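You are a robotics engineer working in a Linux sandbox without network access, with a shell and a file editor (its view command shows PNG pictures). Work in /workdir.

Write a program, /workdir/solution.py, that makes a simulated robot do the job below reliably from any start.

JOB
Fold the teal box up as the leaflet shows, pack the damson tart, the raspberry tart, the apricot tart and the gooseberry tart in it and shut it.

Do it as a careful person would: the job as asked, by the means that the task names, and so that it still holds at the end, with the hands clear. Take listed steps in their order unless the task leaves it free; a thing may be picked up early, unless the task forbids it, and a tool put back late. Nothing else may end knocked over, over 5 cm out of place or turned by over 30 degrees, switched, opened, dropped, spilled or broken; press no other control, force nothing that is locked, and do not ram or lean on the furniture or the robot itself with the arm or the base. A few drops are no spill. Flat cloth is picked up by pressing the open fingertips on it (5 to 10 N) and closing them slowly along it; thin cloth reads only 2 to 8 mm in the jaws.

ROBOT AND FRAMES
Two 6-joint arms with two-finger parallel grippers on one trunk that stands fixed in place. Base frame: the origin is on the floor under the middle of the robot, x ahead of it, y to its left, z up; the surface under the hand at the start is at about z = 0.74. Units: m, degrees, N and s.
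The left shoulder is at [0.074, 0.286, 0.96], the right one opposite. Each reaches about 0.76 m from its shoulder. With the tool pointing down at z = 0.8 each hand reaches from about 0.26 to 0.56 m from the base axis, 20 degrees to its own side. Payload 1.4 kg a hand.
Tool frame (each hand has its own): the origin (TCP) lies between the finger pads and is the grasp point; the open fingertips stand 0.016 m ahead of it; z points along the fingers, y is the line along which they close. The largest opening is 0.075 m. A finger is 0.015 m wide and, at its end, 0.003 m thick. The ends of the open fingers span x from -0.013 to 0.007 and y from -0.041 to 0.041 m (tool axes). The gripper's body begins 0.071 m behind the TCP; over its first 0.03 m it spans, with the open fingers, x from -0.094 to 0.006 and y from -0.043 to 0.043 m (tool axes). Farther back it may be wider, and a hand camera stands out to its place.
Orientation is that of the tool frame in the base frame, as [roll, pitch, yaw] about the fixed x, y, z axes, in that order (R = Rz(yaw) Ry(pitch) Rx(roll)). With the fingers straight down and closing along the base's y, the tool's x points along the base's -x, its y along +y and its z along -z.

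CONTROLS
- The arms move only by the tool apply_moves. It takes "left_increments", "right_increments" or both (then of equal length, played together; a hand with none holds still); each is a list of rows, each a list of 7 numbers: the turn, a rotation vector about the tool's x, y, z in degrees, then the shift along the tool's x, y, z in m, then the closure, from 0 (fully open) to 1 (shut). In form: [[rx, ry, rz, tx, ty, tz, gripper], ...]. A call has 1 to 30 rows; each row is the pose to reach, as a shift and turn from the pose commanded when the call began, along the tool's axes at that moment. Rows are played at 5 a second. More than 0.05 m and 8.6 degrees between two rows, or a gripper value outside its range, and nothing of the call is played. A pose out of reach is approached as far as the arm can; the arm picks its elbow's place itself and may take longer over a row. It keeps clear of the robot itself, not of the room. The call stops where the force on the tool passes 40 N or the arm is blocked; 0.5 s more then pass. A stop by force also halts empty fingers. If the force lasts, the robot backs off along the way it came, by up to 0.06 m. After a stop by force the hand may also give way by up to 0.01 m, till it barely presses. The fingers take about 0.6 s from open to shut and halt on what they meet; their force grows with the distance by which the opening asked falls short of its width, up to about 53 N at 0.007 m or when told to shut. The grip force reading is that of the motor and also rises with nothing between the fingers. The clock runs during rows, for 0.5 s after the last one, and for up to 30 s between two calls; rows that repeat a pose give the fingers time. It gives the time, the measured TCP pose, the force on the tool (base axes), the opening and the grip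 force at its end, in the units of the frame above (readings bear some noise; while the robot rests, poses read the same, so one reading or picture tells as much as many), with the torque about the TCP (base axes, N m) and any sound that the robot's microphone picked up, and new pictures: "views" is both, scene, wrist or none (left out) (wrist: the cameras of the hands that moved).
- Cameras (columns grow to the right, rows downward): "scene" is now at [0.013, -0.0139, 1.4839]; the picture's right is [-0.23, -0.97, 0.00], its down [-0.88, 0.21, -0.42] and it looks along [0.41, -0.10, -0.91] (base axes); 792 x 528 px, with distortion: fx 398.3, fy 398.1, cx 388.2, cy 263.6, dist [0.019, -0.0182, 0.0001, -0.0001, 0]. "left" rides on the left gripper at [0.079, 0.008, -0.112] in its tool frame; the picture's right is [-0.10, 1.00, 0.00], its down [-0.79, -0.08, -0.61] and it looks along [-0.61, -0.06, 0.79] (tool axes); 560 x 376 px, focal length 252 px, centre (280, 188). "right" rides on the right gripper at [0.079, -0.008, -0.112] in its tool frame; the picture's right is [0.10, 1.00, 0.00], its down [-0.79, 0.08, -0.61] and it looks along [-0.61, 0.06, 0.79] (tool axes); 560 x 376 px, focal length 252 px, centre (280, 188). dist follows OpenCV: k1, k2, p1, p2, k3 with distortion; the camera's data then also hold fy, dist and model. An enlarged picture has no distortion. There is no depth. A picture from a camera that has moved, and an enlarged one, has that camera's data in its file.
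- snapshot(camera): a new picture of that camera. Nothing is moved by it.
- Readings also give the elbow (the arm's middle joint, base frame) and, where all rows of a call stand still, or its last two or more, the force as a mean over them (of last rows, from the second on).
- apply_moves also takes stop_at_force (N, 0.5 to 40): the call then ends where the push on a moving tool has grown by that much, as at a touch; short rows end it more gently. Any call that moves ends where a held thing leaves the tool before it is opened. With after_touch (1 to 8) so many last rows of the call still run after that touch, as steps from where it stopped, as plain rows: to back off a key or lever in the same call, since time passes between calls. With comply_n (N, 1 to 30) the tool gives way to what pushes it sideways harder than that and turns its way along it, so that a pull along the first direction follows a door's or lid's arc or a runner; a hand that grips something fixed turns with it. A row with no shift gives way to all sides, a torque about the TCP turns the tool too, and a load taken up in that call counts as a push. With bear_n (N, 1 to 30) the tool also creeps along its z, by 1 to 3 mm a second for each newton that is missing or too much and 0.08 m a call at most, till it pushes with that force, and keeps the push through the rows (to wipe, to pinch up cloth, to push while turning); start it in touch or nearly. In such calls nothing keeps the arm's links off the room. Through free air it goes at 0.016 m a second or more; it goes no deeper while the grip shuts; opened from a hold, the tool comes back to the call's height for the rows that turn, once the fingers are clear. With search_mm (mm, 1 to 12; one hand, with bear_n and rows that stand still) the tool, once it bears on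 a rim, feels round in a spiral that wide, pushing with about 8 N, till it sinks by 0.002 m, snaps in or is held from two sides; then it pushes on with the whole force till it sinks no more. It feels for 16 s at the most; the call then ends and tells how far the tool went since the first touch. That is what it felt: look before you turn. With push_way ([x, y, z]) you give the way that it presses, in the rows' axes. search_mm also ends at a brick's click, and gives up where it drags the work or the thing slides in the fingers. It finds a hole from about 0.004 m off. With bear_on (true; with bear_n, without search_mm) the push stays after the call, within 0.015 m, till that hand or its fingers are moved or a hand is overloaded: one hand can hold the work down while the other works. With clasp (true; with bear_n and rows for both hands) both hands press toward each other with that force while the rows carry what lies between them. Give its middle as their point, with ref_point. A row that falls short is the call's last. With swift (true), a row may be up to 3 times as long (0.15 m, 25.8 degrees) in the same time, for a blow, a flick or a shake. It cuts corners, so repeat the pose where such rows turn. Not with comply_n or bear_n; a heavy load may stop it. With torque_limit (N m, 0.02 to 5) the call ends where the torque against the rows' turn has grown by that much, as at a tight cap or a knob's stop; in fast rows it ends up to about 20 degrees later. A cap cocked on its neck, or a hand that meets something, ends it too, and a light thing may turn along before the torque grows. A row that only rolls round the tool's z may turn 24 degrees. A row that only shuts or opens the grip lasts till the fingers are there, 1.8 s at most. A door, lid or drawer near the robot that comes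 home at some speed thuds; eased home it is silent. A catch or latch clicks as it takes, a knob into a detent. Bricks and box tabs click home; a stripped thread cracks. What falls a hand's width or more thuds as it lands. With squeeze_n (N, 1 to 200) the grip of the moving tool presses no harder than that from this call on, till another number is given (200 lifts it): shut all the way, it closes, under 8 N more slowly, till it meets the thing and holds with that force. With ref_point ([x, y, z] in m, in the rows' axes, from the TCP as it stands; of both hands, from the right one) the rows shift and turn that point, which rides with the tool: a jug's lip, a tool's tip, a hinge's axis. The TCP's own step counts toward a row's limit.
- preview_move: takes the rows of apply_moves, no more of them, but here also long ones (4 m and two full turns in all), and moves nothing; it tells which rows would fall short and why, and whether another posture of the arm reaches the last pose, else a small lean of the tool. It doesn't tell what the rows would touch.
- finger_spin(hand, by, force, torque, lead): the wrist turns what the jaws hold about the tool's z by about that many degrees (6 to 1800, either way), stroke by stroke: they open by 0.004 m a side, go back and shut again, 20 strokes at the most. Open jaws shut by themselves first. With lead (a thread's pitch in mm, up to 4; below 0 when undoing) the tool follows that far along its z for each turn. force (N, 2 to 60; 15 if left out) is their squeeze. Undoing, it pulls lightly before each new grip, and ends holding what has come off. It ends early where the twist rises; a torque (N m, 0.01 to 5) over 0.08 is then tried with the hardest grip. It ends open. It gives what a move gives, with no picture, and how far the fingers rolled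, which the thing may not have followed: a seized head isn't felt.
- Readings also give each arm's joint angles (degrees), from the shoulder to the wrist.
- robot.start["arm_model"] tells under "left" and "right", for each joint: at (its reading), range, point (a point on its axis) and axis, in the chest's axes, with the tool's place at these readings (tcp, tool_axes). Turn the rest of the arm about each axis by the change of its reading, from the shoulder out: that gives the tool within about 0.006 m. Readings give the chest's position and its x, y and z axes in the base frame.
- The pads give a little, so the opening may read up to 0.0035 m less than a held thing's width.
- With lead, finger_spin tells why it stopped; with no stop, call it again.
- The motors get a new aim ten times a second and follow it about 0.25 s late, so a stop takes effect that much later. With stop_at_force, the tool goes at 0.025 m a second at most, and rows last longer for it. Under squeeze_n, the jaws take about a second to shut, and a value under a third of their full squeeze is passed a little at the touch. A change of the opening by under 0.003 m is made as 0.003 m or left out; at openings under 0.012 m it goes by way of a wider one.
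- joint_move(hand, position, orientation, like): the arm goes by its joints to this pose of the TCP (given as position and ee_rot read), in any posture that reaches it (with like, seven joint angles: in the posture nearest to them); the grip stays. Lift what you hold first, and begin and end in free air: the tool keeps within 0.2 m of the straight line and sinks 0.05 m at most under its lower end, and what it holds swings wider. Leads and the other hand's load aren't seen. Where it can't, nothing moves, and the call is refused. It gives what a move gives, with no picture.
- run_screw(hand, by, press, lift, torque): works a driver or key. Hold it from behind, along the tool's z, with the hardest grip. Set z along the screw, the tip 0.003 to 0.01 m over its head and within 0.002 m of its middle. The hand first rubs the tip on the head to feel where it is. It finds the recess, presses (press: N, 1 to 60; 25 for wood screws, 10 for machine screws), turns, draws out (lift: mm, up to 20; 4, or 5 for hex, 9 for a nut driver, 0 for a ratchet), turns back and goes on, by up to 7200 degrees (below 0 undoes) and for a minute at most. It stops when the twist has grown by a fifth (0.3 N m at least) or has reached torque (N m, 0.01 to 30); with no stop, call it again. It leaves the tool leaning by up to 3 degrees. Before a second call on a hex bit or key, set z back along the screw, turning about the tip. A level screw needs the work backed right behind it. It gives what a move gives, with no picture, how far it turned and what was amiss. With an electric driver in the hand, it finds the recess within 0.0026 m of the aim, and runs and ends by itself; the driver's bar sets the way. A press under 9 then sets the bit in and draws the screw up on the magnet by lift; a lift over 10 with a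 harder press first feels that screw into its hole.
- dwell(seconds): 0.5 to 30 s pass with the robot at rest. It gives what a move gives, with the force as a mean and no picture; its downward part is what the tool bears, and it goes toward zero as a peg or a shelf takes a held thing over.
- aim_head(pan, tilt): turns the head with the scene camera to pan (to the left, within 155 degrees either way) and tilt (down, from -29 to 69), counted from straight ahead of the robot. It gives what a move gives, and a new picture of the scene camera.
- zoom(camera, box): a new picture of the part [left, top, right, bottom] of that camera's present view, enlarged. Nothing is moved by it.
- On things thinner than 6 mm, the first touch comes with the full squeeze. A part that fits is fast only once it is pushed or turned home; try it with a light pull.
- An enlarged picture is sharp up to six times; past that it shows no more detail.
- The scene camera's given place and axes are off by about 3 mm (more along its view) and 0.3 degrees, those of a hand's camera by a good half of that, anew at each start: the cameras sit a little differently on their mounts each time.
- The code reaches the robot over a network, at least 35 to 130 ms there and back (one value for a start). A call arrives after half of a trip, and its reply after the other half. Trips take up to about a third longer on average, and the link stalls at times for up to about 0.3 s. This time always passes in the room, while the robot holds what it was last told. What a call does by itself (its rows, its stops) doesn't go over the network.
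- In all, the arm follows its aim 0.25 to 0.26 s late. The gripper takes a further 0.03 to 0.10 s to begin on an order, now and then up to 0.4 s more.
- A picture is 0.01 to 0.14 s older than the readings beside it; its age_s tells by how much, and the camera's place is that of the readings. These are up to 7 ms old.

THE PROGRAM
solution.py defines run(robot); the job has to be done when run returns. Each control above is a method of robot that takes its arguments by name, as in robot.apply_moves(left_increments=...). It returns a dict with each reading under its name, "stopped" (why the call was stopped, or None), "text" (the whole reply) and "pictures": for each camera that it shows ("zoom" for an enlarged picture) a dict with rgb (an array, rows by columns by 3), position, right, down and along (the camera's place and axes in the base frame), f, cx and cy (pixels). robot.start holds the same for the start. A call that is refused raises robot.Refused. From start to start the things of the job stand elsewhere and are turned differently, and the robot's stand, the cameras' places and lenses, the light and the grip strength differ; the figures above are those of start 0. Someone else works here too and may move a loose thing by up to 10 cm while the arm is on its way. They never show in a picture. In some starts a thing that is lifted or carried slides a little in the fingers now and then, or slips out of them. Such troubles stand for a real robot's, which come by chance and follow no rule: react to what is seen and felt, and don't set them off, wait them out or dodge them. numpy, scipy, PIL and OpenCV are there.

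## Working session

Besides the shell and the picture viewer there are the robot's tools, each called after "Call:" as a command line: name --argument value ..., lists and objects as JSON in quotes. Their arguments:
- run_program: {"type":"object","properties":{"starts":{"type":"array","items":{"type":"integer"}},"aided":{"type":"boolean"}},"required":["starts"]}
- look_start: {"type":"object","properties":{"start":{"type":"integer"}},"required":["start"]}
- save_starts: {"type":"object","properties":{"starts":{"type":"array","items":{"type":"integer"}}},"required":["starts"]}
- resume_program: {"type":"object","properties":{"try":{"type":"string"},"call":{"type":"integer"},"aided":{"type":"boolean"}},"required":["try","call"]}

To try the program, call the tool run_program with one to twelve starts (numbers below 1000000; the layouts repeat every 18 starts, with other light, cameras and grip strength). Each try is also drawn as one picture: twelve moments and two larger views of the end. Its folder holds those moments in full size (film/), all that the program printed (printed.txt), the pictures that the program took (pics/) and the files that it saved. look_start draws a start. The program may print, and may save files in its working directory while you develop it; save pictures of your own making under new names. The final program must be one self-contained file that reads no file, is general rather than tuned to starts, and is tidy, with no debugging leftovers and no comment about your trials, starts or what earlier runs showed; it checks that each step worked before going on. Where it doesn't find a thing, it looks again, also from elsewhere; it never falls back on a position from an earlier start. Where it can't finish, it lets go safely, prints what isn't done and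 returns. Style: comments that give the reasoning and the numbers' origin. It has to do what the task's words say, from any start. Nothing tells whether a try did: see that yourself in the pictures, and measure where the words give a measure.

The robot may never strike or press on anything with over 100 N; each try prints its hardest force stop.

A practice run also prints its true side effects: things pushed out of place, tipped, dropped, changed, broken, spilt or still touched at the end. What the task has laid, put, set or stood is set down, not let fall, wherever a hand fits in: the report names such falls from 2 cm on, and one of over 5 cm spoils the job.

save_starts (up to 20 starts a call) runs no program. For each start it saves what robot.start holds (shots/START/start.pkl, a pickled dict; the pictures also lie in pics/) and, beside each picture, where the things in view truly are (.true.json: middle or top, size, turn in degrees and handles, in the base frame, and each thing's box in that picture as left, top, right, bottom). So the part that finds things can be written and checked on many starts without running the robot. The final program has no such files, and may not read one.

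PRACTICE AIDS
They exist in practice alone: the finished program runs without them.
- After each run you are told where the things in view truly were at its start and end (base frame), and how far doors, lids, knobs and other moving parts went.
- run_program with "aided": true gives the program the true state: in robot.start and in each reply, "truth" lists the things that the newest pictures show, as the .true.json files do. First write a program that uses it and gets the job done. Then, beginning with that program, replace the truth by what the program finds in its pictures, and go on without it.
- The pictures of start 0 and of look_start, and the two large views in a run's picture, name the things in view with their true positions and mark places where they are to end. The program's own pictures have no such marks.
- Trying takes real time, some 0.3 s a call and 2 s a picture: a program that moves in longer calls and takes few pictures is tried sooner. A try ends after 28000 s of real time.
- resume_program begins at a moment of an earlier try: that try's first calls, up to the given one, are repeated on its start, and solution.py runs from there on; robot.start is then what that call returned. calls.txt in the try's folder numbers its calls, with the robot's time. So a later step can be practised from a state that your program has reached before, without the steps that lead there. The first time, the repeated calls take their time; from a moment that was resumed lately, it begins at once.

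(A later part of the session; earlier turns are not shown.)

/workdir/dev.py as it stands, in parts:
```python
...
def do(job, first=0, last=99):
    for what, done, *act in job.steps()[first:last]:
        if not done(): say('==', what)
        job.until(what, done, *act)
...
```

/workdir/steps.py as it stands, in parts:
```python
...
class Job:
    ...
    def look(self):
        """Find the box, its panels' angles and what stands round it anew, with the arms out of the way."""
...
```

```bash
cd /workdir && cat steps.py
```

```text
# ---------------------------------------------------------------- the job

# Where the box best lies for each part of the job, as (x, y, yaw): from charts of the arms' reach.
WALLS, BACK, NEAR_WING, PACKING = (360, 240, 10), (345, 200, 12), (420, 220, 30), (420, 140, 15)
DETOURS = sorted(itertools.product(range(-90, 91, 10), range(-80, 201, 20), range(-40, 41, 5)),
                 key=lambda detour: np.linalg.norm(vec(*detour) / (15, 30, 8)))
PARKED = vec(-72, 10, 80, 75, 90, 0)  # out to the side, where the head sees past the arm
GAZES = ((10, 60), (30, 56), (-15, 56))
SIGN_HEIGHT = 290.0
LOCKED = {"sideL": 89.0, "sideR": 89.0, "fearL": 90.0, "fearR": 90.0, "front": 90.0, "top": 86.0, "inner": 93.0}


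def along(outline, spacing):
    return np.vstack([np.linspace(a, b, int(np.linalg.norm(b - a) / spacing) + 2) for a, b in zip(outline, np.roll(outline, -1, 0))])


def within(outline, place):
    return cv2.pointPolygonTest(np.float32(outline[:, :2]), tuple(map(float, place[:2])), False) > 0


def merit(plans):
    return min(plan.merit for plan in plans) if plans else -np.inf


class Job:
    def __init__(self, robot):
        self.rig, self.troubles = Rig(robot), (Failed, robot.Refused)
        self.left, self.right, self.head = self.rig.left, self.rig.right, Head(self.rig)
        self.box, self.angles, self.guesses = None, dict.fromkeys(PANELS, 0.0), []
        self.edge, self.boards, self.signs, self.tarts = 0.0, [], [], {}
        self.things = np.zeros((0, 3))

    # ------------------------------------------------------------ looking

    def look(self):
        """Find the box, its panels' angles and what stands round it anew, with the arms out of the way."""
        self.park(self.left)
        self.park(self.right)
        for attempt, gaze in enumerate(GAZES[:1] + GAZES):
            self.head.aim(gaze)
            wide = self.head.view()
            table = TableMap(wide)
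            box = table.find_box(self.angles, None if attempt else self.box)
            if box:
                score, box, angles = sight_box(self.head.view(box(card_points(self.angles)), 35), box, self.angles, self.guesses)
                if score > 0.55:
                    self.box, self.angles, self.guesses = box, angles, []
                    self.edge, self.boards, self.signs = table.survey(box, angles)
                    self.tarts = {name: place for name in FILLINGS if (place := self.find_tart(wide, name)) is not None}
                    return self.take_stock()
            self.guesses = self.guesses or [{name: a} for name in PANELS if self.angles[name] > 5 for a in range(0, 121, 4)]
        raise Failed("the box is not to be seen")

    def find_tart(self, view, name, near=None):
        """A tart's place, in the box, on the board or on the table; None if the picture doesn't show it."""
        place = vec(430, 0, TABLE + BOARD) if near is None else near
        for reach, cell in ((480, 2.0) if near is None else (30, 1.0), (12, 0.7)):
            place, score = find_tart(view, name, place, reach, cell)
            inside = np.abs(self.box.local(place)[:2]).max() < SIDE_CREASE
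            place[2] = TABLE + (CARD if inside else BOARD if any(within(board, place) for board in self.boards) else 0)
        return place if score > 0.33 else None

    def take_stock(self):
        """Points on all that stands round the box. A sign is taken for a wall on its foot, though it leans back."""
        things = [TART_SKIN + place for name, place in self.tarts.items() if not self.is_packed(name)]
        things += [along(board, 8) + BOARD * EZ for board in self.boards]
        things += [along(sign, 20) + height * EZ for sign in self.signs for height in np.arange(0, SIGN_HEIGHT, 20)]
        things = np.vstack(things + [np.zeros((0, 3))])
        self.things = things[things[:, 0] < 760]

    def is_packed(self, name):
        """Whether a tart stands in the box, clear of where the wings and the flap will come down."""
        return name in self.tarts and np.abs(self.box.local(self.tarts[name])[:2]).max() < 45

    def expect(self, **angles):
        """Note the angle at which a panel should come to rest. The next look searches all others as well."""
        self.angles.update(angles)
        self.guesses += [{name: a} for name in angles for a in range(0, 125, 2)]

    def viewpoints(self, arm, count):
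        """Poses from which a hand sees the blank, chosen to tell the most about the arm's errors."""
        random, points, found = np.random.default_rng(0), self.obstacles(), []
        for _ in range(4000):
            # The camera sees best 22 degrees off the tool's axis, just past the fingertips.
            target, distance = self.box((0, random.uniform(-90, 150), 0)), random.uniform(230, 400)
            R = turn((*random.normal(0, 28, 2), 0)) @ turn(random.uniform(-120, 120) * EZ) @ axes(-EZ, -EX)
            tool = placed(target, R, vec(79, 0, -112) + distance * vec(-0.37, 0, 0.93))
            if (len(found) < 250 and R[2, 0] * 0.37 - R[2, 2] * 0.93 > 0.6 and tool(TIP)[2] > TABLE + 70
                    and arm.margin(Way(tool)) > 6 and self.rig.clearance(arm, tool, FULL_OPENING, points) > 50):
                q = arm.joints(Way(tool))
                # A turn of each joint, and a shift of the foot, move the tool so.
                slopes = np.c_[np.stack([difference(arm.pose(q + change), tool) for change in np.eye(6)], 1), np.eye(6, 3)]
                slopes /= VIEW_NOISE[:, None] * (distance / 250) ** 2
                found.append((q, slopes.T @ slopes))
        certainty, chosen = np.diag(ERROR_SPREAD[:9] ** -2.0), []
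        while found and len(chosen) < count:
            q, gain = found.pop(int(np.argmax([np.linalg.slogdet(certainty + gain)[1] for _, gain in found])))
            certainty = certainty + gain
            chosen.append(q)
        tour = [arm.q]
        while chosen:
            tour.append(chosen.pop(int(np.argmin([np.abs(q - tour[-1]).max() for q in chosen]))))
        return [arm.pose(q) for q in tour[1:]]

    def calibrate(self, arm):
        """Learn where a hand truly is, from its own camera's views of the flat blank."""
        box, shots, size = self.box, [], self.rig.robot.start["pictures"][arm.name]["rgb"].shape[1::-1]
        for tool in self.viewpoints(arm, 12):
            self.go(arm, Way(tool, FULL_OPENING))
            self.rig.wait(0.5)
            shots.append((arm.q, self.rig.zoom(arm.name, (0, 0), size)))
        self.look()
        if len(shots) < 8 or np.abs(difference(self.box, box)).max() > 2:
            raise Failed("the blank was moved meanwhile")
        arm.calibrated = fit_arm(arm, shots, box) >= 0.7 * len(shots)
        if not arm.calibrated:
            arm.correct(USUAL_ERROR)
        arm.take(self.rig.reply)
        arm.settle()
        self.rig.sync(arm)

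    # ------------------------------------------------------------ getting about

    def obstacles(self):
        return np.vstack([self.things, self.box(card_points(self.angles))]) if self.box else self.things

    def go(self, arm, way):
        arm.parked = False
        self.rig.travel(arm, way.tool, way.opening, self.obstacles())

    def park(self, arm):
        if not arm.parked:
            self.go(arm, Way(arm.pose(PARKED), arm.way.opening))
            self.rig.sync(arm)
            arm.parked = True

    def approach(self, plan):
        """Go to where a path begins, and see that nobody has moved the box meanwhile. Gives the arm and the other legs."""
        self.go(plan.arm, plan.legs[0][0])
        if TableMap(self.head.view(self.box(card_points(self.angles)), 60)).astray(self.box, self.angles, self.signs) > 700:
            raise Failed("the box has been moved")
        return plan.arm, *plan.legs[1:]

    def reach(self, arm, ways, **options):
        """A leg on which the hand should meet nothing hard."""
        if self.rig.move(arm, ways, **options):
            raise Failed("the %s hand met something" % arm.name)

    def withdraw(self):
        """Ease off, let go and draw each hand back along its fingers."""
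        for arm in (self.right, self.left):
            if arm.tool(TIP)[2] < TABLE + 200 and not arm.parked:
                tool, opening = arm.tool, min(arm.opening + 16, FULL_OPENING)
                self.rig.move(arm, [Way(tool)])
                self.rig.jaws(arm, opening)
                self.rig.move(arm, [way for back in (20, 45) if arm.margin(way := backed_off(Way(tool, opening), back)) > -1], step=12)

    def until(self, what, done, act, *details, tries=4):
        """Act until a new look shows the thing done."""
        for _ in range(tries):
            if done():
                return
            try:
                act(*details)
            except self.troubles as trouble:
                print("%s: %s" % (what, trouble))
                self.withdraw()
            self.look()
        if not done():
            raise Failed(what)

    # ------------------------------------------------------------ placing the box

    def choose(self, box, lots, least):
        """A plan from each lot of paths, for the box at a place. A second hand keeps clear of where the first one ends."""
        plans, other = [], None
        for lot in lots:
            plans.append(lot.best(self.rig, box, self.things, least, other))
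            if not plans[-1]:
                return None
            other = plans[-1].arm.bulk_at(plans[-1].legs[-1][-1].tool)
        return plans

    def free_room(self):
        """A function that tells how far the box at a place, with its lid laid down, is from all else."""
        card = card_points({**self.angles, "back": 0, "lid": 0})
        things = cKDTree(np.vstack([self.things[:, :2], (9000, 0)]))
        return lambda box: things.query(box(card)[:, :2], distance_upper_bound=50)[0].min()

    def place_for(self, station, lots):
        """The best of the free places near a station from which the paths can be followed, and its merit."""
        room, found = self.free_room(), []
        # The table has to bear the base, and the lid once its turn has come, and the head has to see them.
        borne = vec(*((x, y, 0) for x in (-75, 75) for y in (-75, FLAP_CREASE if self.angles["front"] > 80 else 75)))
        for detour in DETOURS:
            x, y, yaw = vec(*station) + detour
            box = level(x, y, TABLE, yaw)
            if box(borne)[:, 0].min() > max(self.edge + 5, STAND) and room(box) > 15 and (plans := self.choose(box, lots, 3)):
                found.append((merit(plans) - np.linalg.norm(vec(*detour) / (30, 60, 16)), merit(plans), box))
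            if len(found) == 5:
                break
        return max(found, key=lambda entry: entry[0], default=(0, -np.inf, None))[:0:-1]

    def arrange(self, station, *lots, content=5.0):
        """Plans for some lots of paths. The box stays where it is, unless it would lie much better near the station."""
        for shifts in range(4):
            here = self.choose(self.box, lots, 1)
            if merit(here) >= content - 3 * shifts:
                return here
            goal, there = self.place_for(station, lots)
            if merit(here) >= there - 2 - 2 * shifts:
                break
            self.shift(goal)
            self.look()
        if here := self.choose(self.box, lots, 0):
            return here
        raise Failed("there is no place where the hands can get at the box")

    def shift(self, goal):
        """Slide the box toward a place, round what is in the way, as far as one grip reaches."""
        room, routes = self.free_room(), []
        middle = self.box.toward(goal, 0.5)
        for via in (middle, Frame(self.box.p, goal.R), Frame(goal.p, self.box.R), middle + 50 * EY, middle + -40 * EX):
            route = [a.toward(b, t) for a, b in ((self.box, via), (via, goal)) for t in np.linspace(0.2, 1, 5)]
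            routes.append((min(*map(room, route), 12), route))
        spare, route = max(routes, key=lambda entry: entry[0])
        flat = max(self.angles["sideL"], self.angles["sideR"]) < 12
        for count in (10, 7, 5, 3) if spare > min(room(self.box), 6) - 2 else ():
            poses = [Frame()] + [self.box.inverse() * pose for pose in route[:count]]
            if plan := (dragging if flat else carrying)(self.angles, poses).best(self.rig, self.box, self.things, 1):
                (self.drag if flat else self.handle)(plan)
                self.box = route[count - 1]
                if not flat and self.angles["front"] < 80:
                    self.guesses = [{name: a} for name in ("sideL", "sideR") for a in range(0, 125, 2)]
                return
        raise Failed("the box can't be brought to a better place")

    def drag(self, plan):
        arm, slide, away = self.approach(plan)
        self.reach(arm, slide[:1], step=8, squeeze_n=15)
        self.rig.move(arm, slide[1:], step=12)
        self.rig.move(arm, away)

    def handle(self, plan, seconds=0, squeeze=30):
        """Grip the card, go out along a path, stay there while the crease takes a set, come back and let go."""
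        arm, around, out, back, away = self.approach(plan)
        self.reach(arm, around, step=10, squeeze_n=squeeze)
        self.rig.jaws(arm, 0, rows=1)
        self.rig.move(arm, out, step=18)
        if seconds:
            self.rig.wait(seconds)
        self.rig.move(arm, back)
        self.rig.jaws(arm, away[0].opening, rows=2)
        self.rig.move(arm, away)

    # ------------------------------------------------------------ folding

    def pinch(self, name):
        # The flat blank can be dragged but not turned, and only roughly, so it stays wherever the hand can get at it.
        flat = max(self.angles["sideL"], self.angles["sideR"]) < 12
        station = (400, max(self.box.p[1], 180), self.box.yaw) if flat else WALLS
        plan, = self.arrange(station, pinching(name, self.angles), content=2 if flat else 5)
        rig, (arm, press, touch, stroke, release, away) = self.rig, self.approach(plan)
        self.expect(**{name: 16.0})
        self.reach(arm, press, step=5, squeeze_n=PINCH['squeeze'])
        rig.move(arm, touch * 2, step=8)
        rig.jaws(arm, 0, rows=1)
        rig.move(arm, [Way(way.tool, 0, way.force, way.at) for way in stroke + stroke[-1:]])
        arm.way.opening = stroke[-1].opening
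        rig.move(arm, release * 2, step=10)
        rig.move(arm, away, step=15)

    def bend(self, name, station, steadied=False):
        """Bend a panel; the right hand may steady the box meanwhile, where the table alone would let it turn."""
        lots = [pressing(self.angles, 6), bending(name, self.angles, 0)] if steadied else [bending(name, self.angles)]
        plans = self.arrange(station, *lots)
        if steadied:
            self.press(plans[0])
        try:
            self.handle(plans[-1], 7)
        finally:
            self.expect(**{name: 82.0})
        if steadied:
            self.rig.move(self.right, plans[0].legs[0])

    def press(self, plan):
        arm, down = self.approach(plan)
        self.rig.move(arm, down + down[-1:], step=8, squeeze_n=15)

    def raise_side(self, name):
        if self.angles[name] < 13:
            self.pinch(name)
        else:
            self.bend(name, WALLS)

    def roll_front(self):
        holder, roller = self.arrange(WALLS, holding(self.angles), rolling(self.angles))
        rig, (left, around, tipped, upright) = self.rig, self.approach(holder)
        self.reach(left, around, step=10, squeeze_n=30)
        rig.jaws(left, 0, rows=1)
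        rig.move(left, upright + tipped, step=8)
        right, (hover, under, roll, away) = roller.arm, roller.legs
        self.go(right, hover[0])
        self.reach(right, under, step=10, squeeze_n=30)
        self.angles.update(LOCKED)
        self.guesses = [{"front": front, "top": top, "inner": inner} for front in range(0, 96, 5)
                        for top, inner in ((0, 0), (20, 10), (45, 25), (61, 38), (75, 60), (86, 93))]
        rig.move(left, upright, step=8)
        for way in roll:
            rig.move(right, [way], step=10)
        rig.jaws(right, 0)
        rig.jaws(right, 40)
        rig.move(right, away)
        if plan := pressing(self.angles, 12).best(rig, self.box, self.things, 0):
            self.go(right, plan.legs[0][0])
            rig.move(right, plan.legs[1] + plan.legs[1][-1:] * 2 + plan.legs[0], step=8, squeeze_n=15)
        rig.move(left, [Way(upright[0].tool, 0)])
        rig.jaws(left, 30)
        rig.move(left, [Way(upright[0].tool + 45 * EZ)])

    def raise_back(self):
        plan, = self.arrange(BACK, tipping(self.angles))
        try:
            self.handle(plan, 7, squeeze=40)
        finally:
            self.expect(back=32.0)

    # ------------------------------------------------------------ packing and shutting

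    def pack(self, name):
        rig = self.rig
        if name not in self.tarts:
            raise Failed("the tart is not to be seen")
        waiting = [place for other, place in self.tarts.items() if not self.is_packed(other)]
        packed = [self.box.local(place) for other, place in self.tarts.items() if self.is_packed(other)]
        plan, = self.arrange(PACKING, Packing(waiting, packed, self.angles), content=0)
        arm, (hover, down, carry, put, away) = plan.arm, plan.legs
        self.go(arm, hover[0])
        rig.wait(0.5)
        size = rig.robot.start["pictures"][arm.name]["rgb"].shape[1::-1]
        place = self.find_tart(View(rig.zoom(arm.name, (0, 0), size), arm.tool * arm.mount), name, self.tarts[name])
        if place is None or np.linalg.norm(place - self.tarts[name]) > 12:
            raise Failed("the tart has been moved")
        shift = place - self.tarts[name]
        self.reach(arm, [Way(down[0].tool + shift)] * 2, step=10, squeeze_n=3)
        rig.jaws(arm, TART_WIDTH + 8, rows=1)
        rig.jaws(arm, 0, rows=1)
        rig.move(arm, carry, step=20)
        rig.move(arm, put * 2, step=8)
        rig.jaws(arm, away[0].opening)
        rig.move(arm, away, step=12)

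    def shut(self):
        guard, closer = self.arrange(PACKING, guarding(self.angles), closing(self.angles))
        rig, (right, down) = self.rig, self.approach(guard)
        self.reach(right, down + down[-1:], step=8, squeeze_n=15)
        left, (hover, push, home, away) = closer.arm, closer.legs
        self.go(left, hover[0])
        self.angles.update(back=90.0, lid=90.0)
        self.guesses = [{"back": back, "lid": lid} for back in range(30, 91, 10) for lid in range(-2, 95, 4)]
        rig.move(left, push, step=12)
        rig.move(right, [backed_off(down[-1], 45)], step=10)
        rig.move(left, home + home[-1:], step=8)
        rig.move(left, away, step=8)

    # ------------------------------------------------------------ the leaflet's steps

    def steps(self):
        """Each as (what is to be done, whether it is, how, details)."""
        def stands(name, least):
            return lambda: self.angles[name] > least

        steps = [("learning the %s arm" % arm.name, lambda arm=arm: arm.calibrated, self.calibrate, arm) for arm in (self.left, self.right)]
        steps += [("raising the sides", stands(name, 72), self.raise_side, name) for name in ("sideL", "sideR")]
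        steps += [("turning the front ears in", stands(name, 74), self.bend, name, WALLS) for name in ("fearL", "fearR")]
        steps += [("rolling the front wall over", lambda: self.rig.clicks and self.angles["inner"] > 80, self.roll_front)]
        steps += [("turning the back ears in", stands(name, 76), self.bend, name, WALLS, True) for name in ("bearR", "bearL")]
        steps += [("loosening the wings", stands(name, 12), self.pinch, name) for name in ("wingL", "wingR")]
        steps += [("raising the back wall", stands("back", 24), self.raise_back)]
        steps += [("folding the wings and the flap", stands(name, 79), self.bend, name, station)
                  for name, station in (("wingR", BACK), ("wingL", NEAR_WING), ("flap", PACKING))]
        steps += [("packing the %s tart" % name, lambda name=name: self.is_packed(name), self.pack, name) for name in FILLINGS]
        return steps + [("shutting the lid", stands("lid", 85), self.shut)]

    def begin(self):
        self.look()
        self.box = self.head.level(self.box)
        self.look()
```

```bash
cd /workdir && cat dev.py exp.py tools/build.sh tools/p.sh tools/env.py; ls tools; ls runs | tail -5; sh tools/p.sh | tail -30
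```

```text
# ---------------------------------------------------------------- practice only
import pickle, sys, time, traceback
np.set_printoptions(precision=1, suppress=True, linewidth=200)
NAMES = {'left side':'sideL','right side':'sideR','left front ear':'fearL','right front ear':'fearR','left back ear':'bearL','right back ear':'bearR',
         'front wall':'front','wall top':'top','inner wall':'inner','back wall':'back','lid':'lid','lid flap':'flap','left lid wing':'wingL','right lid wing':'wingR'}
MID = {'base':(0,0,0),'sideL':(-105.6,0,0),'sideR':(105.6,0,0),'fearL':(-106,-112.7,0),'fearR':(106,-112.7,0),'bearL':(-106,110.7,0),'bearR':(106,110.7,0),
       'front':(0,-110.7,0),'top':(0,-138.1,0),'back':(0,110.8,0),'lid':(0,216.5,0),'flap':(0,317.5,0)}
class Spy:
    """counts the calls and keeps the newest truth"""
    def __init__(self, robot): self.robot, self.calls, self.truth, self.pics = robot, 0, robot.start.get('truth', []), 0; self.start, self.Refused = robot.start, robot.Refused
    def resume(self, calls):
        self.calls = calls; self.start = dict(self.dwell(seconds=.5)); self.start['pictures'] = {h: {'rgb': np.zeros((376, 560, 3))} for h in ('left', 'right')}; return self
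    def __getattr__(self, name):
        def call(**k):
            self.calls += 1
            r = getattr(self.robot, name)(**k)
            if r.get('truth'): self.truth = r['truth']
            if r.get('stopped'): say('   STOP %s: %s' % (name, r['stopped'][:150]))
            if 'thud' in r['text'].lower() or 'crack' in r['text'].lower(): say('   SOUND ' + r['text'][-200:])
            return r
        return call
LINES = []
def say(*a): print(*a); LINES.append(' '.join(map(str, a)))
TRUE = dict.fromkeys(PANELS, 0.0)
def truth(job):
    things = job.rig.robot.truth
    T = {t['name'][9:]: t for t in things if t['name'].startswith('teal box')}
    for k, n in NAMES.items():
        if k in T: TRUE[n] = T[k]['now']
    tarts = {t['name'].split()[0]: vec(*t['centre']) * 1000 - 9 * EZ for t in things if t['name'].endswith('tart')}
    F = panel_frames(TRUE); A, B = [], []
    for k, n in list(NAMES.items()) + [('', 'base')]:
        if k in T and n in MID: A.append(F[n](MID[n])[:2]); B.append(np.array(T[k]['centre'][:2]) * 1000)
    if len(A) < 3: return None, TRUE, tarts
    A, B = np.array(A), np.array(B); a, b = A - A.mean(0), B - B.mean(0)
    yaw = atan2((a[:,0]*b[:,1]-a[:,1]*b[:,0]).sum(), (a*b).sum()); c = B.mean(0) - turn(yaw*EZ)[:2,:2] @ A.mean(0)
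    return level(*c, 740, yaw), TRUE, tarts
SCORE = [0]
_sight_box = sight_box
def sight_box(*a):
    r = _sight_box(*a); SCORE[0] = r[0]
    if r[0] <= 0.55: say('   poor sight %.2f' % r[0])
    return r
VERBOSE = [0]; STATES = {}
def save(job):
    STATES[job.rig.robot.calls] = dict(job={k: v for k, v in vars(job).items() if k in ('box', 'angles', 'guesses', 'edge', 'boards', 'signs', 'tarts', 'things') or type(v) in (int, float, bool, dict, set)},
        arms=[{k: getattr(a, k) for k in ('error', 'mount', 'calibrated', 'parked')} for a in (job.left, job.right)], head=job.head.error, clicks=job.rig.clicks)
    def plain(v):
        if isinstance(v, Frame): return ('F', v.p.round(3).tolist(), rotvec(v.R).round(5).tolist())
        if isinstance(v, np.ndarray): return ('A', v.round(3).tolist())
        if isinstance(v, dict): return {k: plain(x) for k, x in v.items() if k != 'things'}
        if isinstance(v, list): return [plain(x) for x in v]
        return v.item() if isinstance(v, np.generic) else v
    pickle.dump({k: plain(v) for k, v in STATES.items()}, open('states.pkl', 'wb'))
def restore(job, S):
    def rich(v):
        if isinstance(v, tuple) and v[0] == 'F': return Frame(v[1], turn(v[2]))
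        if isinstance(v, tuple) and v[0] == 'A': return np.array(v[1])
        if isinstance(v, dict): return {k: rich(x) for k, x in v.items()}
        return [rich(x) for x in v] if isinstance(v, list) else v
    S = rich(S); vars(job).update(S['job']); job.head.error = S['head']; job.rig.clicks = S['clicks']; job.take_stock()
    for arm, a in zip((job.left, job.right), S['arms']):
        vars(arm).update(a); arm.correct(arm.error); arm.take(job.rig.reply); arm.settle(); arm.way.opening = 0 if arm.opening < 2 else arm.opening; job.rig.sync(arm)
def watch(job):
    look, move, choose, arrange, shift = job.look, job.rig.move, job.choose, job.arrange, job.shift
    shown = dict(job.angles)
    def looked():
        look(); box, T, tarts = truth(job); save(job)
        s = '#%d t%.0f s%.2f box %.0f %.0f %.0f' % (job.rig.robot.calls, job.rig.reply['clock'], SCORE[0], *job.box.p[:2], job.box.yaw)
        if box: s += ' err %.1f %.1f %.1f' % (*(job.box.p - box.p)[:2], job.box.yaw - box.yaw)
        for k, v in job.angles.items():
            if abs(v - shown[k]) > 3 or (box and abs(v - T[k]) > 4 and k not in ('top', 'inner')): s += ' %s=%.0f' % (k, v) + ('(%.0f)' % T[k] if box else ''); shown[k] = v
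        for k in FILLINGS:
            if k not in job.tarts: s += ' no-' + k
            elif k in tarts and np.abs(job.tarts[k] - tarts[k]).max() > 4: s += ' %s off %s' % (k, job.tarts[k] - tarts[k])
            elif job.is_packed(k) and k not in shown: s += ' %s at %s' % (k, job.box.local(job.tarts[k])[:2]); shown[k] = 1
        if len(job.boards) != 1 or len(job.signs) != 1: s += ' boards %d signs %d' % (len(job.boards), len(job.signs))
        say(s + (' clicks %d' % job.rig.clicks if job.rig.clicks != shown.get('c', 0) else '')); shown['c'] = job.rig.clicks
    def arranged(*a, **k):
        t = time.time(); plans = arrange(*a, **k); say('  %s %s %.0fs' % (sys._getframe(1).f_code.co_name, ' '.join('%s%.1f' % (p.arm.name[0], p.merit) for p in plans), time.time() - t)); return plans
    def shifted(goal): say('  shift to %.0f %.0f %.0f' % (*goal.p[:2], goal.yaw)); shift(goal)
    def traced(arm, ways, *a, **k):
        stop = move(arm, ways, *a, **k)
        f = sys._getframe(1)
        while f.f_code.co_name in ('jaws', 'reach'): f = f.f_back
        if VERBOSE[0] and job.box and f.f_code.co_name != 'travel':
            w = arm.way; at = job.box.local(arm.tool(w.at)); e = at - job.box.local(w.tool(w.at)); old = dict(TRUE); T = truth(job)[1]
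            print('    %s:%s at' % (f.f_code.co_name, arm.name[0]), at, 'e', e, 'F', (arm.force @ job.box.R).round(), 'o%.1f g%.0f' % (arm.opening, arm.grip),
                  ' '.join('%s=%.0f' % (k, v) for k, v in T.items() if abs(v - old[k]) > 1), 'CLICK' if 'click' in job.rig.reply['text'].lower() else '')
        return stop
    job.look, job.rig.move, job.arrange, job.shift = looked, traced, arranged, shifted
def run(robot):
    job = Job(Spy(robot).resume(CALL) if STATE else Spy(robot)); watch(job); t = time.time()
    try:
        if STATE: restore(job, STATE)
        main(job)
    except Exception: say(traceback.format_exc()[-700:] if sys.exc_info()[0] is not Failed else 'FAILED %s' % sys.exc_info()[1])
    print('END calls %d real %.0fs' % (job.rig.robot.calls, time.time() - t)); print('\n' * 1500 + '\n'.join(LINES[-TAIL:])[-300:])
TAIL = 2
def do(job, first=0, last=99):
    for what, done, *act in job.steps()[first:last]:
        if not done(): say('==', what)
        job.until(what, done, *act)
def probe(job, arm, tag=''):
    """the true fingertips, from the hand's camera"""
    job.rig.wait(.5); view = View(job.rig.zoom(arm.name, (0, 0), (560, 376)), arm.tool * arm.mount)
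    view.teal[hand_shadow(view, arm.mount, arm.opening)] = np.nan
    seen = fit_box(view, job.box, job.angles, (12, 8, 5, 3, 2, 1.5, 1.5), vec(30, 30, 15, 4, 4, 4))[0]
    f = lambda box, tool: '%s %s' % tuple(box.local(tool(fingertip(s, arm.opening))) for s in (1, -1))
    print('  probe', tag, 'cam', f(seen, arm.tool), 'read', f(job.box, arm.tool), 'plan', f(job.box, arm.way.tool), 'o%.1f' % arm.opening, 's%.2f' % border_score(view, seen, job.angles).mean())
def main(job):
    job.look(); VERBOSE[0]=1
    job.arrange=lambda st,*lots,**k: job.choose(job.box,lots,0)
    job.pinch('sideL'); job.look()
# usage: build.sh [RUN CALL]
cd /workdir && python3 - "$@" <<'P'
import sys,glob,pickle
t='\nSTATE = None\n'
if len(sys.argv)>2:
    S=pickle.load(open(glob.glob('runs/%s*'%sys.argv[1])[0]+'/states.pkl','rb')); t='\nSTATE = %r\nCALL = %s\n'%(S[int(sys.argv[2])],sys.argv[2])
s=''.join(open(f).read() for f in 'core.py model.py sight.py paths.py steps.py dev.py exp.py'.split())+t
open('solution.py','w').write(s); exec(s)
P
# printed text of the newest run (or of runs/$1*)
d=$(ls -d /workdir/runs/${1}*/ | tail -1); sed '/^END calls/q' $d/printed.txt | grep -v '^$' | cut -c1-${2:-190}
JOB=1
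exec(open('/workdir/tools/scan.py').read())
import json,glob
def rich(v):
    if isinstance(v, tuple) and v[0] == 'F': return Frame(v[1], turn(v[2]))
    if isinstance(v, tuple) and v[0] == 'A': return np.array(v[1])
    if isinstance(v, dict): return {k: rich(x) for k, x in v.items()}
    return [rich(x) for x in v] if isinstance(v, list) else v
R.Refused=Failed
def env(n):
    job=Job(R()); T={t['name']:t for t in json.load(open('/workdir/shots/%d/pics/000_scene.true.json'%n))['things']}
    job.box=L(*LAYOUTS[n]); job.tarts={k:vec(*T[k+' tart']['centre'])*1000-9*EZ for k in FILLINGS}
    c=np.mean(list(job.tarts.values()),0); job.boards=[L(*c[:2],T['damson tart']['yaw'])([(-82,-92,0),(82,-92,0),(82,92,0),(-82,92,0)])]
    job.edge={10:132,12:224}.get(n,job.box(card_points({}))[:,0].min()-30); job.known=False
    for f in glob.glob('/workdir/runs/*/states.pkl'):
        if int(f.split('start')[1].split('/')[0])%18==n:
            S=rich(list(pickle.load(open(f,'rb')).values())[0])['job']; job.edge,job.signs=S['edge'],S['signs']; job.known=True; break
    job.take_stock(); return job
build.sh
cal.py
crop.py
dry.py
env.py
env0.pkl
fingerfit0.py
flat.py
last.sh
mont.py
off.py
p.sh
rect.py
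scan.py
util.py
056_start25
056_start26
057_start25
058_start25
059_start25
#119 t194 s0.97 box 440 156 -18
    pinch:l at [-78.4   0.3  -3.7] e [-9.9  0.3 -6.7] F [ 0. -0. 29.] o73.2 g0  
    pinch:l at [-73.   -0.5  -1.1] e [-4.5 -0.5 -4.1] F [-6. -1. 28.] o58.8 g0  
    pinch:l at [-72.9  -0.6  -0.8] e [-4.4 -0.6 -3.8] F [-3. -1. 29.] o58.3 g15  
    pinch:l at [-69.1  -1.6  -2.9] e [-0.6 -1.6 -5.9] F [-5.  0. 22.] o43.9 g0 sideL=15 
    pinch:l at [-76.2  -1.3   3.8] e [-7.7 -1.3  0.8] F [3. 0. 6.] o71.5 g0  
    pinch:l at [-67.7   0.3  47.4] e [ 0.8  0.3 -0.6] F [ 6. -1. -2.] o72.0 g0  
#133 t230 s0.93 box 440 156 -18 sideL=15
END calls 133 real 52s
```

```bash
cd /workdir && sed -i 's/def until(self, what, done, act, \*details, tries=4)/def until(self, what, done, act, *details, tries=6)/' steps.py && cat > exp.py <<'E'
def main(job):
    job.look(); do(job,0,7)
E
sh tools/build.sh 059 133
```

```text
(no output)
```

Call:
resume_program --try "059_start25" --call 133 --aided true

```text
start 25: the program ran to its end; ended at 523 s after 120 calls; force stops 6, the hardest at 78 N; side effects: none; picture: runs/060_start25/film.png
truly, at the start (base frame, m): teal box middle [0.488, 0.114, 0.741], turned -16.0 degrees; damson tart middle [0.429, -0.376, 0.761], turned 12.0 degrees; teal box inside top [0.489, 0.116, 0.743], turned -16.0 degrees; raspberry tart middle [0.511, -0.358, 0.761], turned 35.0 degrees; apricot tart middle [0.41, -0.288, 0.761], turned 58.0 degrees; gooseberry tart middle [0.492, -0.27, 0.761], turned 81.0 degrees; teal box left front ear middle [0.356, 0.035, 0.741], turned to -0.0 degrees (shut 90.0, open 0.0); teal box left side middle [0.387, 0.143, 0.741], turned to 0.0 degrees (shut 90.0, open 0.0); teal box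 wall top middle [0.45, -0.019, 0.741], turned to -0.0 degrees (shut 90.0, open 0.0); teal box front wall middle [0.458, 0.008, 0.741], turned to -0.0 degrees (shut 90.0, open 0.0); teal box inner wall middle [0.443, -0.045, 0.741], turned to 0.0 degrees (shut 90.0, open 0.0); teal box left back ear middle [0.417, 0.249, 0.741], turned to 0.0 degrees (shut 90.0, open 0.0); teal box right front ear middle [0.559, -0.023, 0.741], turned to -0.0 degrees (shut 90.0, open 0.0); teal box back wall middle [0.518, 0.221, 0.741], turned to -0.0 degrees (shut 90.0, open 0.0); teal box right side middle [0.59, 0.085, 0.741], turned to 0.0 degrees (shut 90.0, open 0.0); cooling board middle [0.46, -0.323, 0.746], turned 12.0 degrees
truly, at the end (base frame, m): teal box middle [0.406, 0.243, 0.742], turned 11.0 degrees; damson tart middle [0.429, -0.376, 0.761], turned 12.0 degrees; teal box inside top [0.406, 0.245, 0.743], turned 11.0 degrees; raspberry tart middle [0.511, -0.358, 0.761], turned 35.0 degrees; apricot tart middle [0.41, -0.288, 0.761], turned 58.0 degrees; gooseberry tart middle [0.492, -0.27, 0.761], turned 81.0 degrees; teal box lid flap middle [0.347, 0.555, 0.742], turned to -0.0 degrees (shut 90.0, open 0.0); teal box left lid wing middle [0.271, 0.441, 0.742], turned to 0.2 degrees (shut 90.0, open 0.0); teal box lid middle [0.366, 0.456, 0.742], turned to 0.0 degrees (shut 90.0, open 0.0); teal box left back ear middle [0.285, 0.333, 0.753], turned to -0.1 degrees (shut 90.0, open 0.0); teal box right lid wing middle [0.459, 0.477, 0.742], turned to 0.5 degrees (shut 90.0, open 0.0)
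truly, parts that move: teal box left front ear turns from 90 (shut) to 0 (open) degrees: -0 at the start, -0.2 to -0 on the way, -0.2 at the end; teal box left side turns from 90 (shut) to 0 (open) degrees: 0 at the start, 0 to 64.1 on the way, 28.4 at the end; teal box wall top turns from 90 (shut) to 0 (open) degrees: -0 at the start, -0 to -0 on the way, -0 at the end; teal box front wall turns from 90 (shut) to 0 (open) degrees: -0 at the start, -0.1 to 0.1 on the way, 0 at the end; teal box inner wall turns from 90 (shut) to 0 (open) degrees: 0 at the start, 0 to 0 on the way, 0 at the end; teal box left back ear turns from 90 (shut) to 0 (open) degrees: 0 at the start, -0.1 to 0 on the way, -0.1 at the end; teal box right front ear turns from 90 (shut) to 0 (open) degrees: -0 at the start, -0 to -0 on the way, 0 at the end; teal box back wall turns from 90 (shut) to 0 (open) degrees: -0 at the start, -0 to 0.7 on the way, -0 at the end
  STOP apply_moves: stopped in row 4 (left hand): the force on the tool passed its limit at 59 N (the readings are from after the stop); the commanded pose is now the mea
raising the sides: the left hand met something
#229 t459 s0.96 box 400 244 11 err -7.2 0.5 0.0 sideL=29(0)
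  bend l4.3 0s
   STOP apply_moves: stopped in row 4 (left hand): the force on the tool passed its limit at 72 N (the readings are from after the stop); the commanded pose is now the mea
raising the sides: the left hand met something
#241 t491 s0.96 box 400 244 11 err -7.2 0.5 0.0 sideL=29(0)
  bend l4.3 0s
   STOP apply_moves: stopped in row 4 (left hand): the force on the tool passed its limit at 67 N (the readings are from after the stop); the commanded pose is now the mea
raising the sides: the left hand met something
#253 t523 s0.96 box 400 244 11 err -7.2 0.5 0.0 sideL=29(0)
FAILED raising the sides
END calls 253 real 302s




























































































































































































































































































































































































































































































































































































































































































































































































































































































































































































































































































































































































































































































































































































































































































































































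#253 t523 s0.96 box 400 244 11 err -7.2 0.5 0.0 sideL=29(0)
FAILED raising the sides
```

```bash
cd /workdir && sh tools/p.sh
```

```text
#139 t234 s0.93 box 440 156 -18 sideL=15
== raising the sides
  shift to 380 240 10
   STOP apply_moves: stopped in row 10 (left hand): the held thing left the tool; the commanded pose is now the measured one
#153 t266 s0.94 box 441 186 -7
  shift to 380 240 10
#167 t298 s0.98 box 407 241 10 err -7.0 0.8 -0.0 sideL=19(0)
  bend l-0.1 70s
   STOP apply_moves: stopped in row 4 (left hand): the force on the tool passed its limit at 78 N (the readings are from after the stop); the commanded pose is now the mea
raising the sides: the left hand met something
#179 t330 s0.95 box 407 241 10 err -6.9 0.9 -0.0 sideL=19(0)
  shift to 380 240 10
#193 t363 s0.97 box 401 244 11 err -7.7 0.3 -0.1 sideL=31(0)
  bend l3.0 40s
   STOP apply_moves: stopped in row 4 (left hand): the force on the tool passed its limit at 78 N (the readings are from after the stop); the commanded pose is now the mea
raising the sides: the left hand met something
#205 t395 s0.96 box 400 244 11 err -7.2 0.5 0.0 sideL=29(0)
  bend l4.3 0s
   STOP apply_moves: stopped in row 4 (left hand): the force on the tool passed its limit at 68 N (the readings are from after the stop); the commanded pose is now the mea
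raising the sides: the left hand met something
#217 t427 s0.96 box 400 244 11 err -7.2 0.5 0.0 sideL=29(0)
  bend l4.3 0s
   STOP apply_moves: stopped in row 4 (left hand): the force on the tool passed its limit at 59 N (the readings are from after the stop); the commanded pose is now the mea
raising the sides: the left hand met something
#229 t459 s0.96 box 400 244 11 err -7.2 0.5 0.0 sideL=29(0)
  bend l4.3 0s
   STOP apply_moves: stopped in row 4 (left hand): the force on the tool passed its limit at 72 N (the readings are from after the stop); the commanded pose is now the mea
raising the sides: the left hand met something
#241 t491 s0.96 box 400 244 11 err -7.2 0.5 0.0 sideL=29(0)
  bend l4.3 0s
   STOP apply_moves: stopped in row 4 (left hand): the force on the tool passed its limit at 67 N (the readings are from after the stop); the commanded pose is now the mea
raising the sides: the left hand met something
#253 t523 s0.96 box 400 244 11 err -7.2 0.5 0.0 sideL=29(0)
FAILED raising the sides
END calls 253 real 302s
```

```bash
cd /workdir && ls keep; grep -n "def bend" -A48 keep/steps*.py | head -120; ls runs/060_start25/pics | head -50
```

```text
core.py
core_c6.py
dev.py
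model.py
paths_c6.py
steps.py
steps_c6.py
steps_c6b.py
keep/steps.py:111:    def bend(self, arm, name, grips, end, goal=None, press=5.0):
keep/steps.py-112-        """Take a panel by its faces and turn it about its crease, while the table keeps the rest from turning.
keep/steps.py-113-
keep/steps.py-114-        A grip is (cost, hold, angle): the panel comes to that angle as the fingers close. With a goal the
keep/steps.py-115-        box is drawn there on the way. A lid that stands up is laid on the table meanwhile, by rocking the box.
keep/steps.py-116-        """
keep/steps.py-117-        start, goal = self.angles[name], goal or self.box
keep/steps.py-118-        rest = max(start, KEPT * end)
keep/steps.py-119-        rock = self.angles["back"] + self.angles["lid"] if PANELS[name][0] == "lid" and (name == "flap" or self.ROCK) else 0
keep/steps.py-120-
keep/steps.py-121-        def plan(grip, angle):
keep/steps.py-122-            def way(angle, box, press=0.0, opening=0.0):
keep/steps.py-123-                return Way(self.panel(name, box, **{name: angle}) * grip, opening, -press * EZ, box=box)
keep/steps.py-124-
keep/steps.py-125-            # The panel lies aslant between the open fingers, its edge on the outer pad.
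keep/steps.py-126-            slant, aligned = angle - start, way(angle, self.box).tool
keep/steps.py-127-            crease = crease_frame(name)
keep/steps.py-128-            edge = crease((-reach_of(name), crease.local(grip(TIP))[1], 0))
keep/steps.py-129-            depth = min(np.linalg.norm(edge - grip(TIP)), 30)
keep/steps.py-130-            opening = depth * abs(np.tan(np.radians(slant))) + 24
keep/steps.py-131-            inward = self.panel(name, **{name: angle}).R @ EZ
keep/steps.py-132-            shift = self.panel(name)(edge) - self.panel(name, **{name: angle})(edge) + inward * (opening / 2 - 12)
keep/steps.py-133-            around, upright, off = aligned + shift, max(angle, min(end, 80)), way(rest, goal, opening=40.0)
keep/steps.py-134-            return ([Way(around + -(depth + 15) * around.R[:, 2], opening), Way(around, opening), Way(around, opening - 16),
keep/steps.py-135-                     way(angle, self.box, press / 2 * (not rock)), way(upright, self.box, press / 2 * (not rock))]
keep/steps.py-136-                    + [way(upright, rocked(self.box.toward(goal, t), t * rock), t * press / 3) for t in (0.25, 0.5, 0.75, 1)]
keep/steps.py-137-                    + [way(a, rocked(goal, rock), press) for a in np.linspace(upright, end, 7)[1:]]
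keep/steps.py-138-                    + [way(a, rocked(goal, rock)) for a in np.linspace(end, rest, 5)[1:]]
keep/steps.py-139-                    + [way(rest, rocked(goal, t * rock)) for t in (0.67, 0.33, 0) if rock]
keep/steps.py-140-                    + [off, Way(off.tool + -(depth + 15) * off.tool.R[:, 2], 40.0, box=goal)])
keep/steps.py-141-
keep/steps.py-142-        ways = self.choose(arm, [(cost, plan(grip, angle)) for cost, grip, angle in grips],
keep/steps.py-143-                           [other for other in PANELS if hangs_on(other, name)])
keep/steps.py-144-        rig = self.rig
keep/steps.py-145-        self.go(arm, ways[0])
keep/steps.py-146-        rig.move(arm, ways[1:3], step=10, squeeze_n=self.GRIP)
keep/steps.py-147-        rig.jaws(arm, 0, rows=1)
keep/steps.py-148-        rig.move(arm, ways[3:15], step=18)
keep/steps.py-149-        rig.wait(7)
keep/steps.py-150-        rig.move(arm, ways[15:-2])
keep/steps.py-151-        rig.jaws(arm, 40, rows=2)
keep/steps.py-152-        rig.move(arm, ways[-1:])
keep/steps.py-153-        self.box, self.angles[name] = goal, rest
keep/steps.py-154-
keep/steps.py-155-    def from_edge(self, name, places):
keep/steps.py-156-        """Grips that reach in over a panel's outer edge, with the hand leaning as far out as the panel needs."""
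keep/steps.py-157-        start, length, grips = self.angles[name], reach_of(name), []
keep/steps.py-158-        aloft = PANELS[name][0] == "lid"
keep/steps.py-159-        for angle in sorted({max(start, a) for a in ((0, 10, 20) if name == 'flap' else (25, 40, 55, 62, 70, 80) if aloft else (55, 62, 70, 80))}):
--
keep/steps_c6.py:138:    def bend(self, arm, name, grips, end, goal=None, press=5.0):
keep/steps_c6.py-139-        """Take a panel by its faces and turn it about its crease, while the table keeps the rest from turning.
keep/steps_c6.py-140-
keep/steps_c6.py-141-        A grip is (cost, hold, angle): the panel comes to that angle as the fingers close. With a goal the
keep/steps_c6.py-142-        box is drawn there on the way. A lid that stands up is laid on the table meanwhile, by rocking the box.
keep/steps_c6.py-143-        """
keep/steps_c6.py-144-        start, goal = self.angles[name], goal or self.box
keep/steps_c6.py-145-        rest = max(start, KEPT * end)
keep/steps_c6.py-146-        rock = self.angles["back"] + self.angles["lid"] if PANELS[name][0] == "lid" and (name == "flap" or self.ROCK) else 0
keep/steps_c6.py-147-
keep/steps_c6.py-148-        def plan(grip, angle):
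keep/steps_c6.py-149-            def way(angle, box, press=0.0, opening=0.0):
keep/steps_c6.py-150-                return Way(self.panel(name, box, **{name: angle}) * grip, opening, -press * EZ, box=box)
keep/steps_c6.py-151-
keep/steps_c6.py-152-            # The panel lies aslant between the open fingers, its edge on the outer pad.
keep/steps_c6.py-153-            slant, aligned = angle - start, way(angle, self.box).tool
keep/steps_c6.py-154-            crease = crease_frame(name)
keep/steps_c6.py-155-            edge = crease((-reach_of(name), crease.local(grip(TIP))[1], 0))
keep/steps_c6.py-156-            depth = min(np.linalg.norm(edge - grip(TIP)), 30)
keep/steps_c6.py-157-            opening = depth * abs(np.tan(np.radians(slant))) + 24
keep/steps_c6.py-158-            inward = self.panel(name, **{name: angle}).R @ EZ
keep/steps_c6.py-159-            shift = self.panel(name)(edge) - self.panel(name, **{name: angle})(edge) + inward * (opening / 2 - 12)
keep/steps_c6.py-160-            around, upright, off = aligned + shift, max(angle, min(end, 80)), way(rest, goal, opening=40.0)
keep/steps_c6.py-161-            return ([Way(around + -(depth + 15) * around.R[:, 2], opening), Way(around, opening), Way(around, opening - 16),
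keep/steps_c6.py-162-                     way(angle, self.box, press / 2 * (not rock)), way(upright, self.box, press / 2 * (not rock))]
keep/steps_c6.py-163-                    + [way(upright, rocked(self.box.toward(goal, t), t * rock), t * press / 3) for t in (0.25, 0.5, 0.75, 1)]
keep/steps_c6.py-164-                    + [way(a, rocked(goal, rock), press) for a in np.linspace(upright, end, 7)[1:]]
keep/steps_c6.py-165-                    + [way(a, rocked(goal, rock)) for a in np.linspace(end, rest, 5)[1:]]
keep/steps_c6.py-166-                    + [way(rest, rocked(goal, t * rock)) for t in (0.67, 0.33, 0) if rock]
keep/steps_c6.py-167-                    + [off, Way(off.tool + -(depth + 15) * off.tool.R[:, 2], 40.0, box=goal)])
keep/steps_c6.py-168-
keep/steps_c6.py-169-        ways = self.choose(arm, [(cost, plan(grip, angle)) for cost, grip, angle in grips],
keep/steps_c6.py-170-                           [other for other in PANELS if hangs_on(other, name)])
keep/steps_c6.py-171-        rig = self.rig
keep/steps_c6.py-172-        self.go(arm, ways[0])
keep/steps_c6.py-173-        rig.move(arm, ways[1:3], step=10, squeeze_n=self.GRIP)
keep/steps_c6.py-174-        rig.jaws(arm, 0, rows=1)
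keep/steps_c6.py-175-        rig.move(arm, ways[3:15], step=18)
keep/steps_c6.py-176-        rig.wait(7)
keep/steps_c6.py-177-        rig.move(arm, ways[15:-2])
keep/steps_c6.py-178-        rig.jaws(arm, 40, rows=2)
keep/steps_c6.py-179-        rig.move(arm, ways[-1:])
keep/steps_c6.py-180-        self.box, self.angles[name] = goal, rest
keep/steps_c6.py-181-
keep/steps_c6.py-182-    def from_edge(self, name, places):
keep/steps_c6.py-183-        """Grips that reach in over a panel's outer edge, with the hand leaning as far out as the panel needs."""
keep/steps_c6.py-184-        start, length, grips = self.angles[name], reach_of(name), []
keep/steps_c6.py-185-        aloft = PANELS[name][0] == "lid"
keep/steps_c6.py-186-        for angle in sorted({max(start, a) for a in ((0, 10, 20) if name == 'flap' else (25, 40, 55, 62, 70, 80) if aloft else (55, 62, 70, 80))}):
--
keep/steps_c6b.py:139:    def bend(self, arm, name, grips, end, goal=None, press=5.0):
keep/steps_c6b.py-140-        """Take a panel by its faces and turn it about its crease, while the table keeps the rest from turning.
keep/steps_c6b.py-141-
keep/steps_c6b.py-142-        A grip is (cost, hold, angle): the panel comes to that angle as the fingers close. With a goal the
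keep/steps_c6b.py-143-        box is drawn there on the way. A lid that stands up is laid on the table meanwhile, by rocking the box.
keep/steps_c6b.py-144-        """
keep/steps_c6b.py-145-        start, goal = self.angles[name], goal or self.box
keep/steps_c6b.py-146-        rest = max(start, KEPT * end)
keep/steps_c6b.py-147-        rock = self.angles["back"] + self.angles["lid"] if PANELS[name][0] == "lid" and (name == "flap" or self.ROCK) else 0
keep/steps_c6b.py-148-
keep/steps_c6b.py-149-        def plan(grip, angle):
keep/steps_c6b.py-150-            def way(angle, box, press=0.0, opening=0.0):
keep/steps_c6b.py-151-                return Way(self.panel(name, box, **{name: angle}) * grip, opening, -press * EZ, box=box)
keep/steps_c6b.py-152-
keep/steps_c6b.py-153-            # The panel lies aslant between the open fingers, its edge on the outer pad.
keep/steps_c6b.py-154-            slant, aligned = angle - start, way(angle, self.box).tool
keep/steps_c6b.py-155-            crease = crease_frame(name)
keep/steps_c6b.py-156-            edge = crease((-reach_of(name), crease.local(grip(TIP))[1], 0))
keep/steps_c6b.py-157-            depth = min(np.linalg.norm(edge - grip(TIP)), 30)
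keep/steps_c6b.py-158-            opening = depth * abs(np.tan(np.radians(slant))) + 24
163_zoom.json
163_zoom.png
167_scene.json
167_scene.png
168_zoom.json
168_zoom.png
169_zoom.json
169_zoom.png
172_zoom.json
172_zoom.png
184_zoom.json
184_zoom.png
185_zoom.json
185_zoom.png
189_zoom.json
189_zoom.png
200_zoom.json
200_zoom.png
201_zoom.json
201_zoom.png
205_zoom.json
205_zoom.png
214_zoom.json
214_zoom.png
215_zoom.json
215_zoom.png
218_zoom.json
218_zoom.png
229_zoom.json
229_zoom.png
230_zoom.json
230_zoom.png
234_zoom.json
234_zoom.png
243_zoom.json
243_zoom.png
244_zoom.json
244_zoom.png
247_zoom.json
247_zoom.png
256_zoom.json
256_zoom.png
257_zoom.json
257_zoom.png
260_zoom.json
260_zoom.png
269_zoom.json
269_zoom.png
270_zoom.json
270_zoom.png
```

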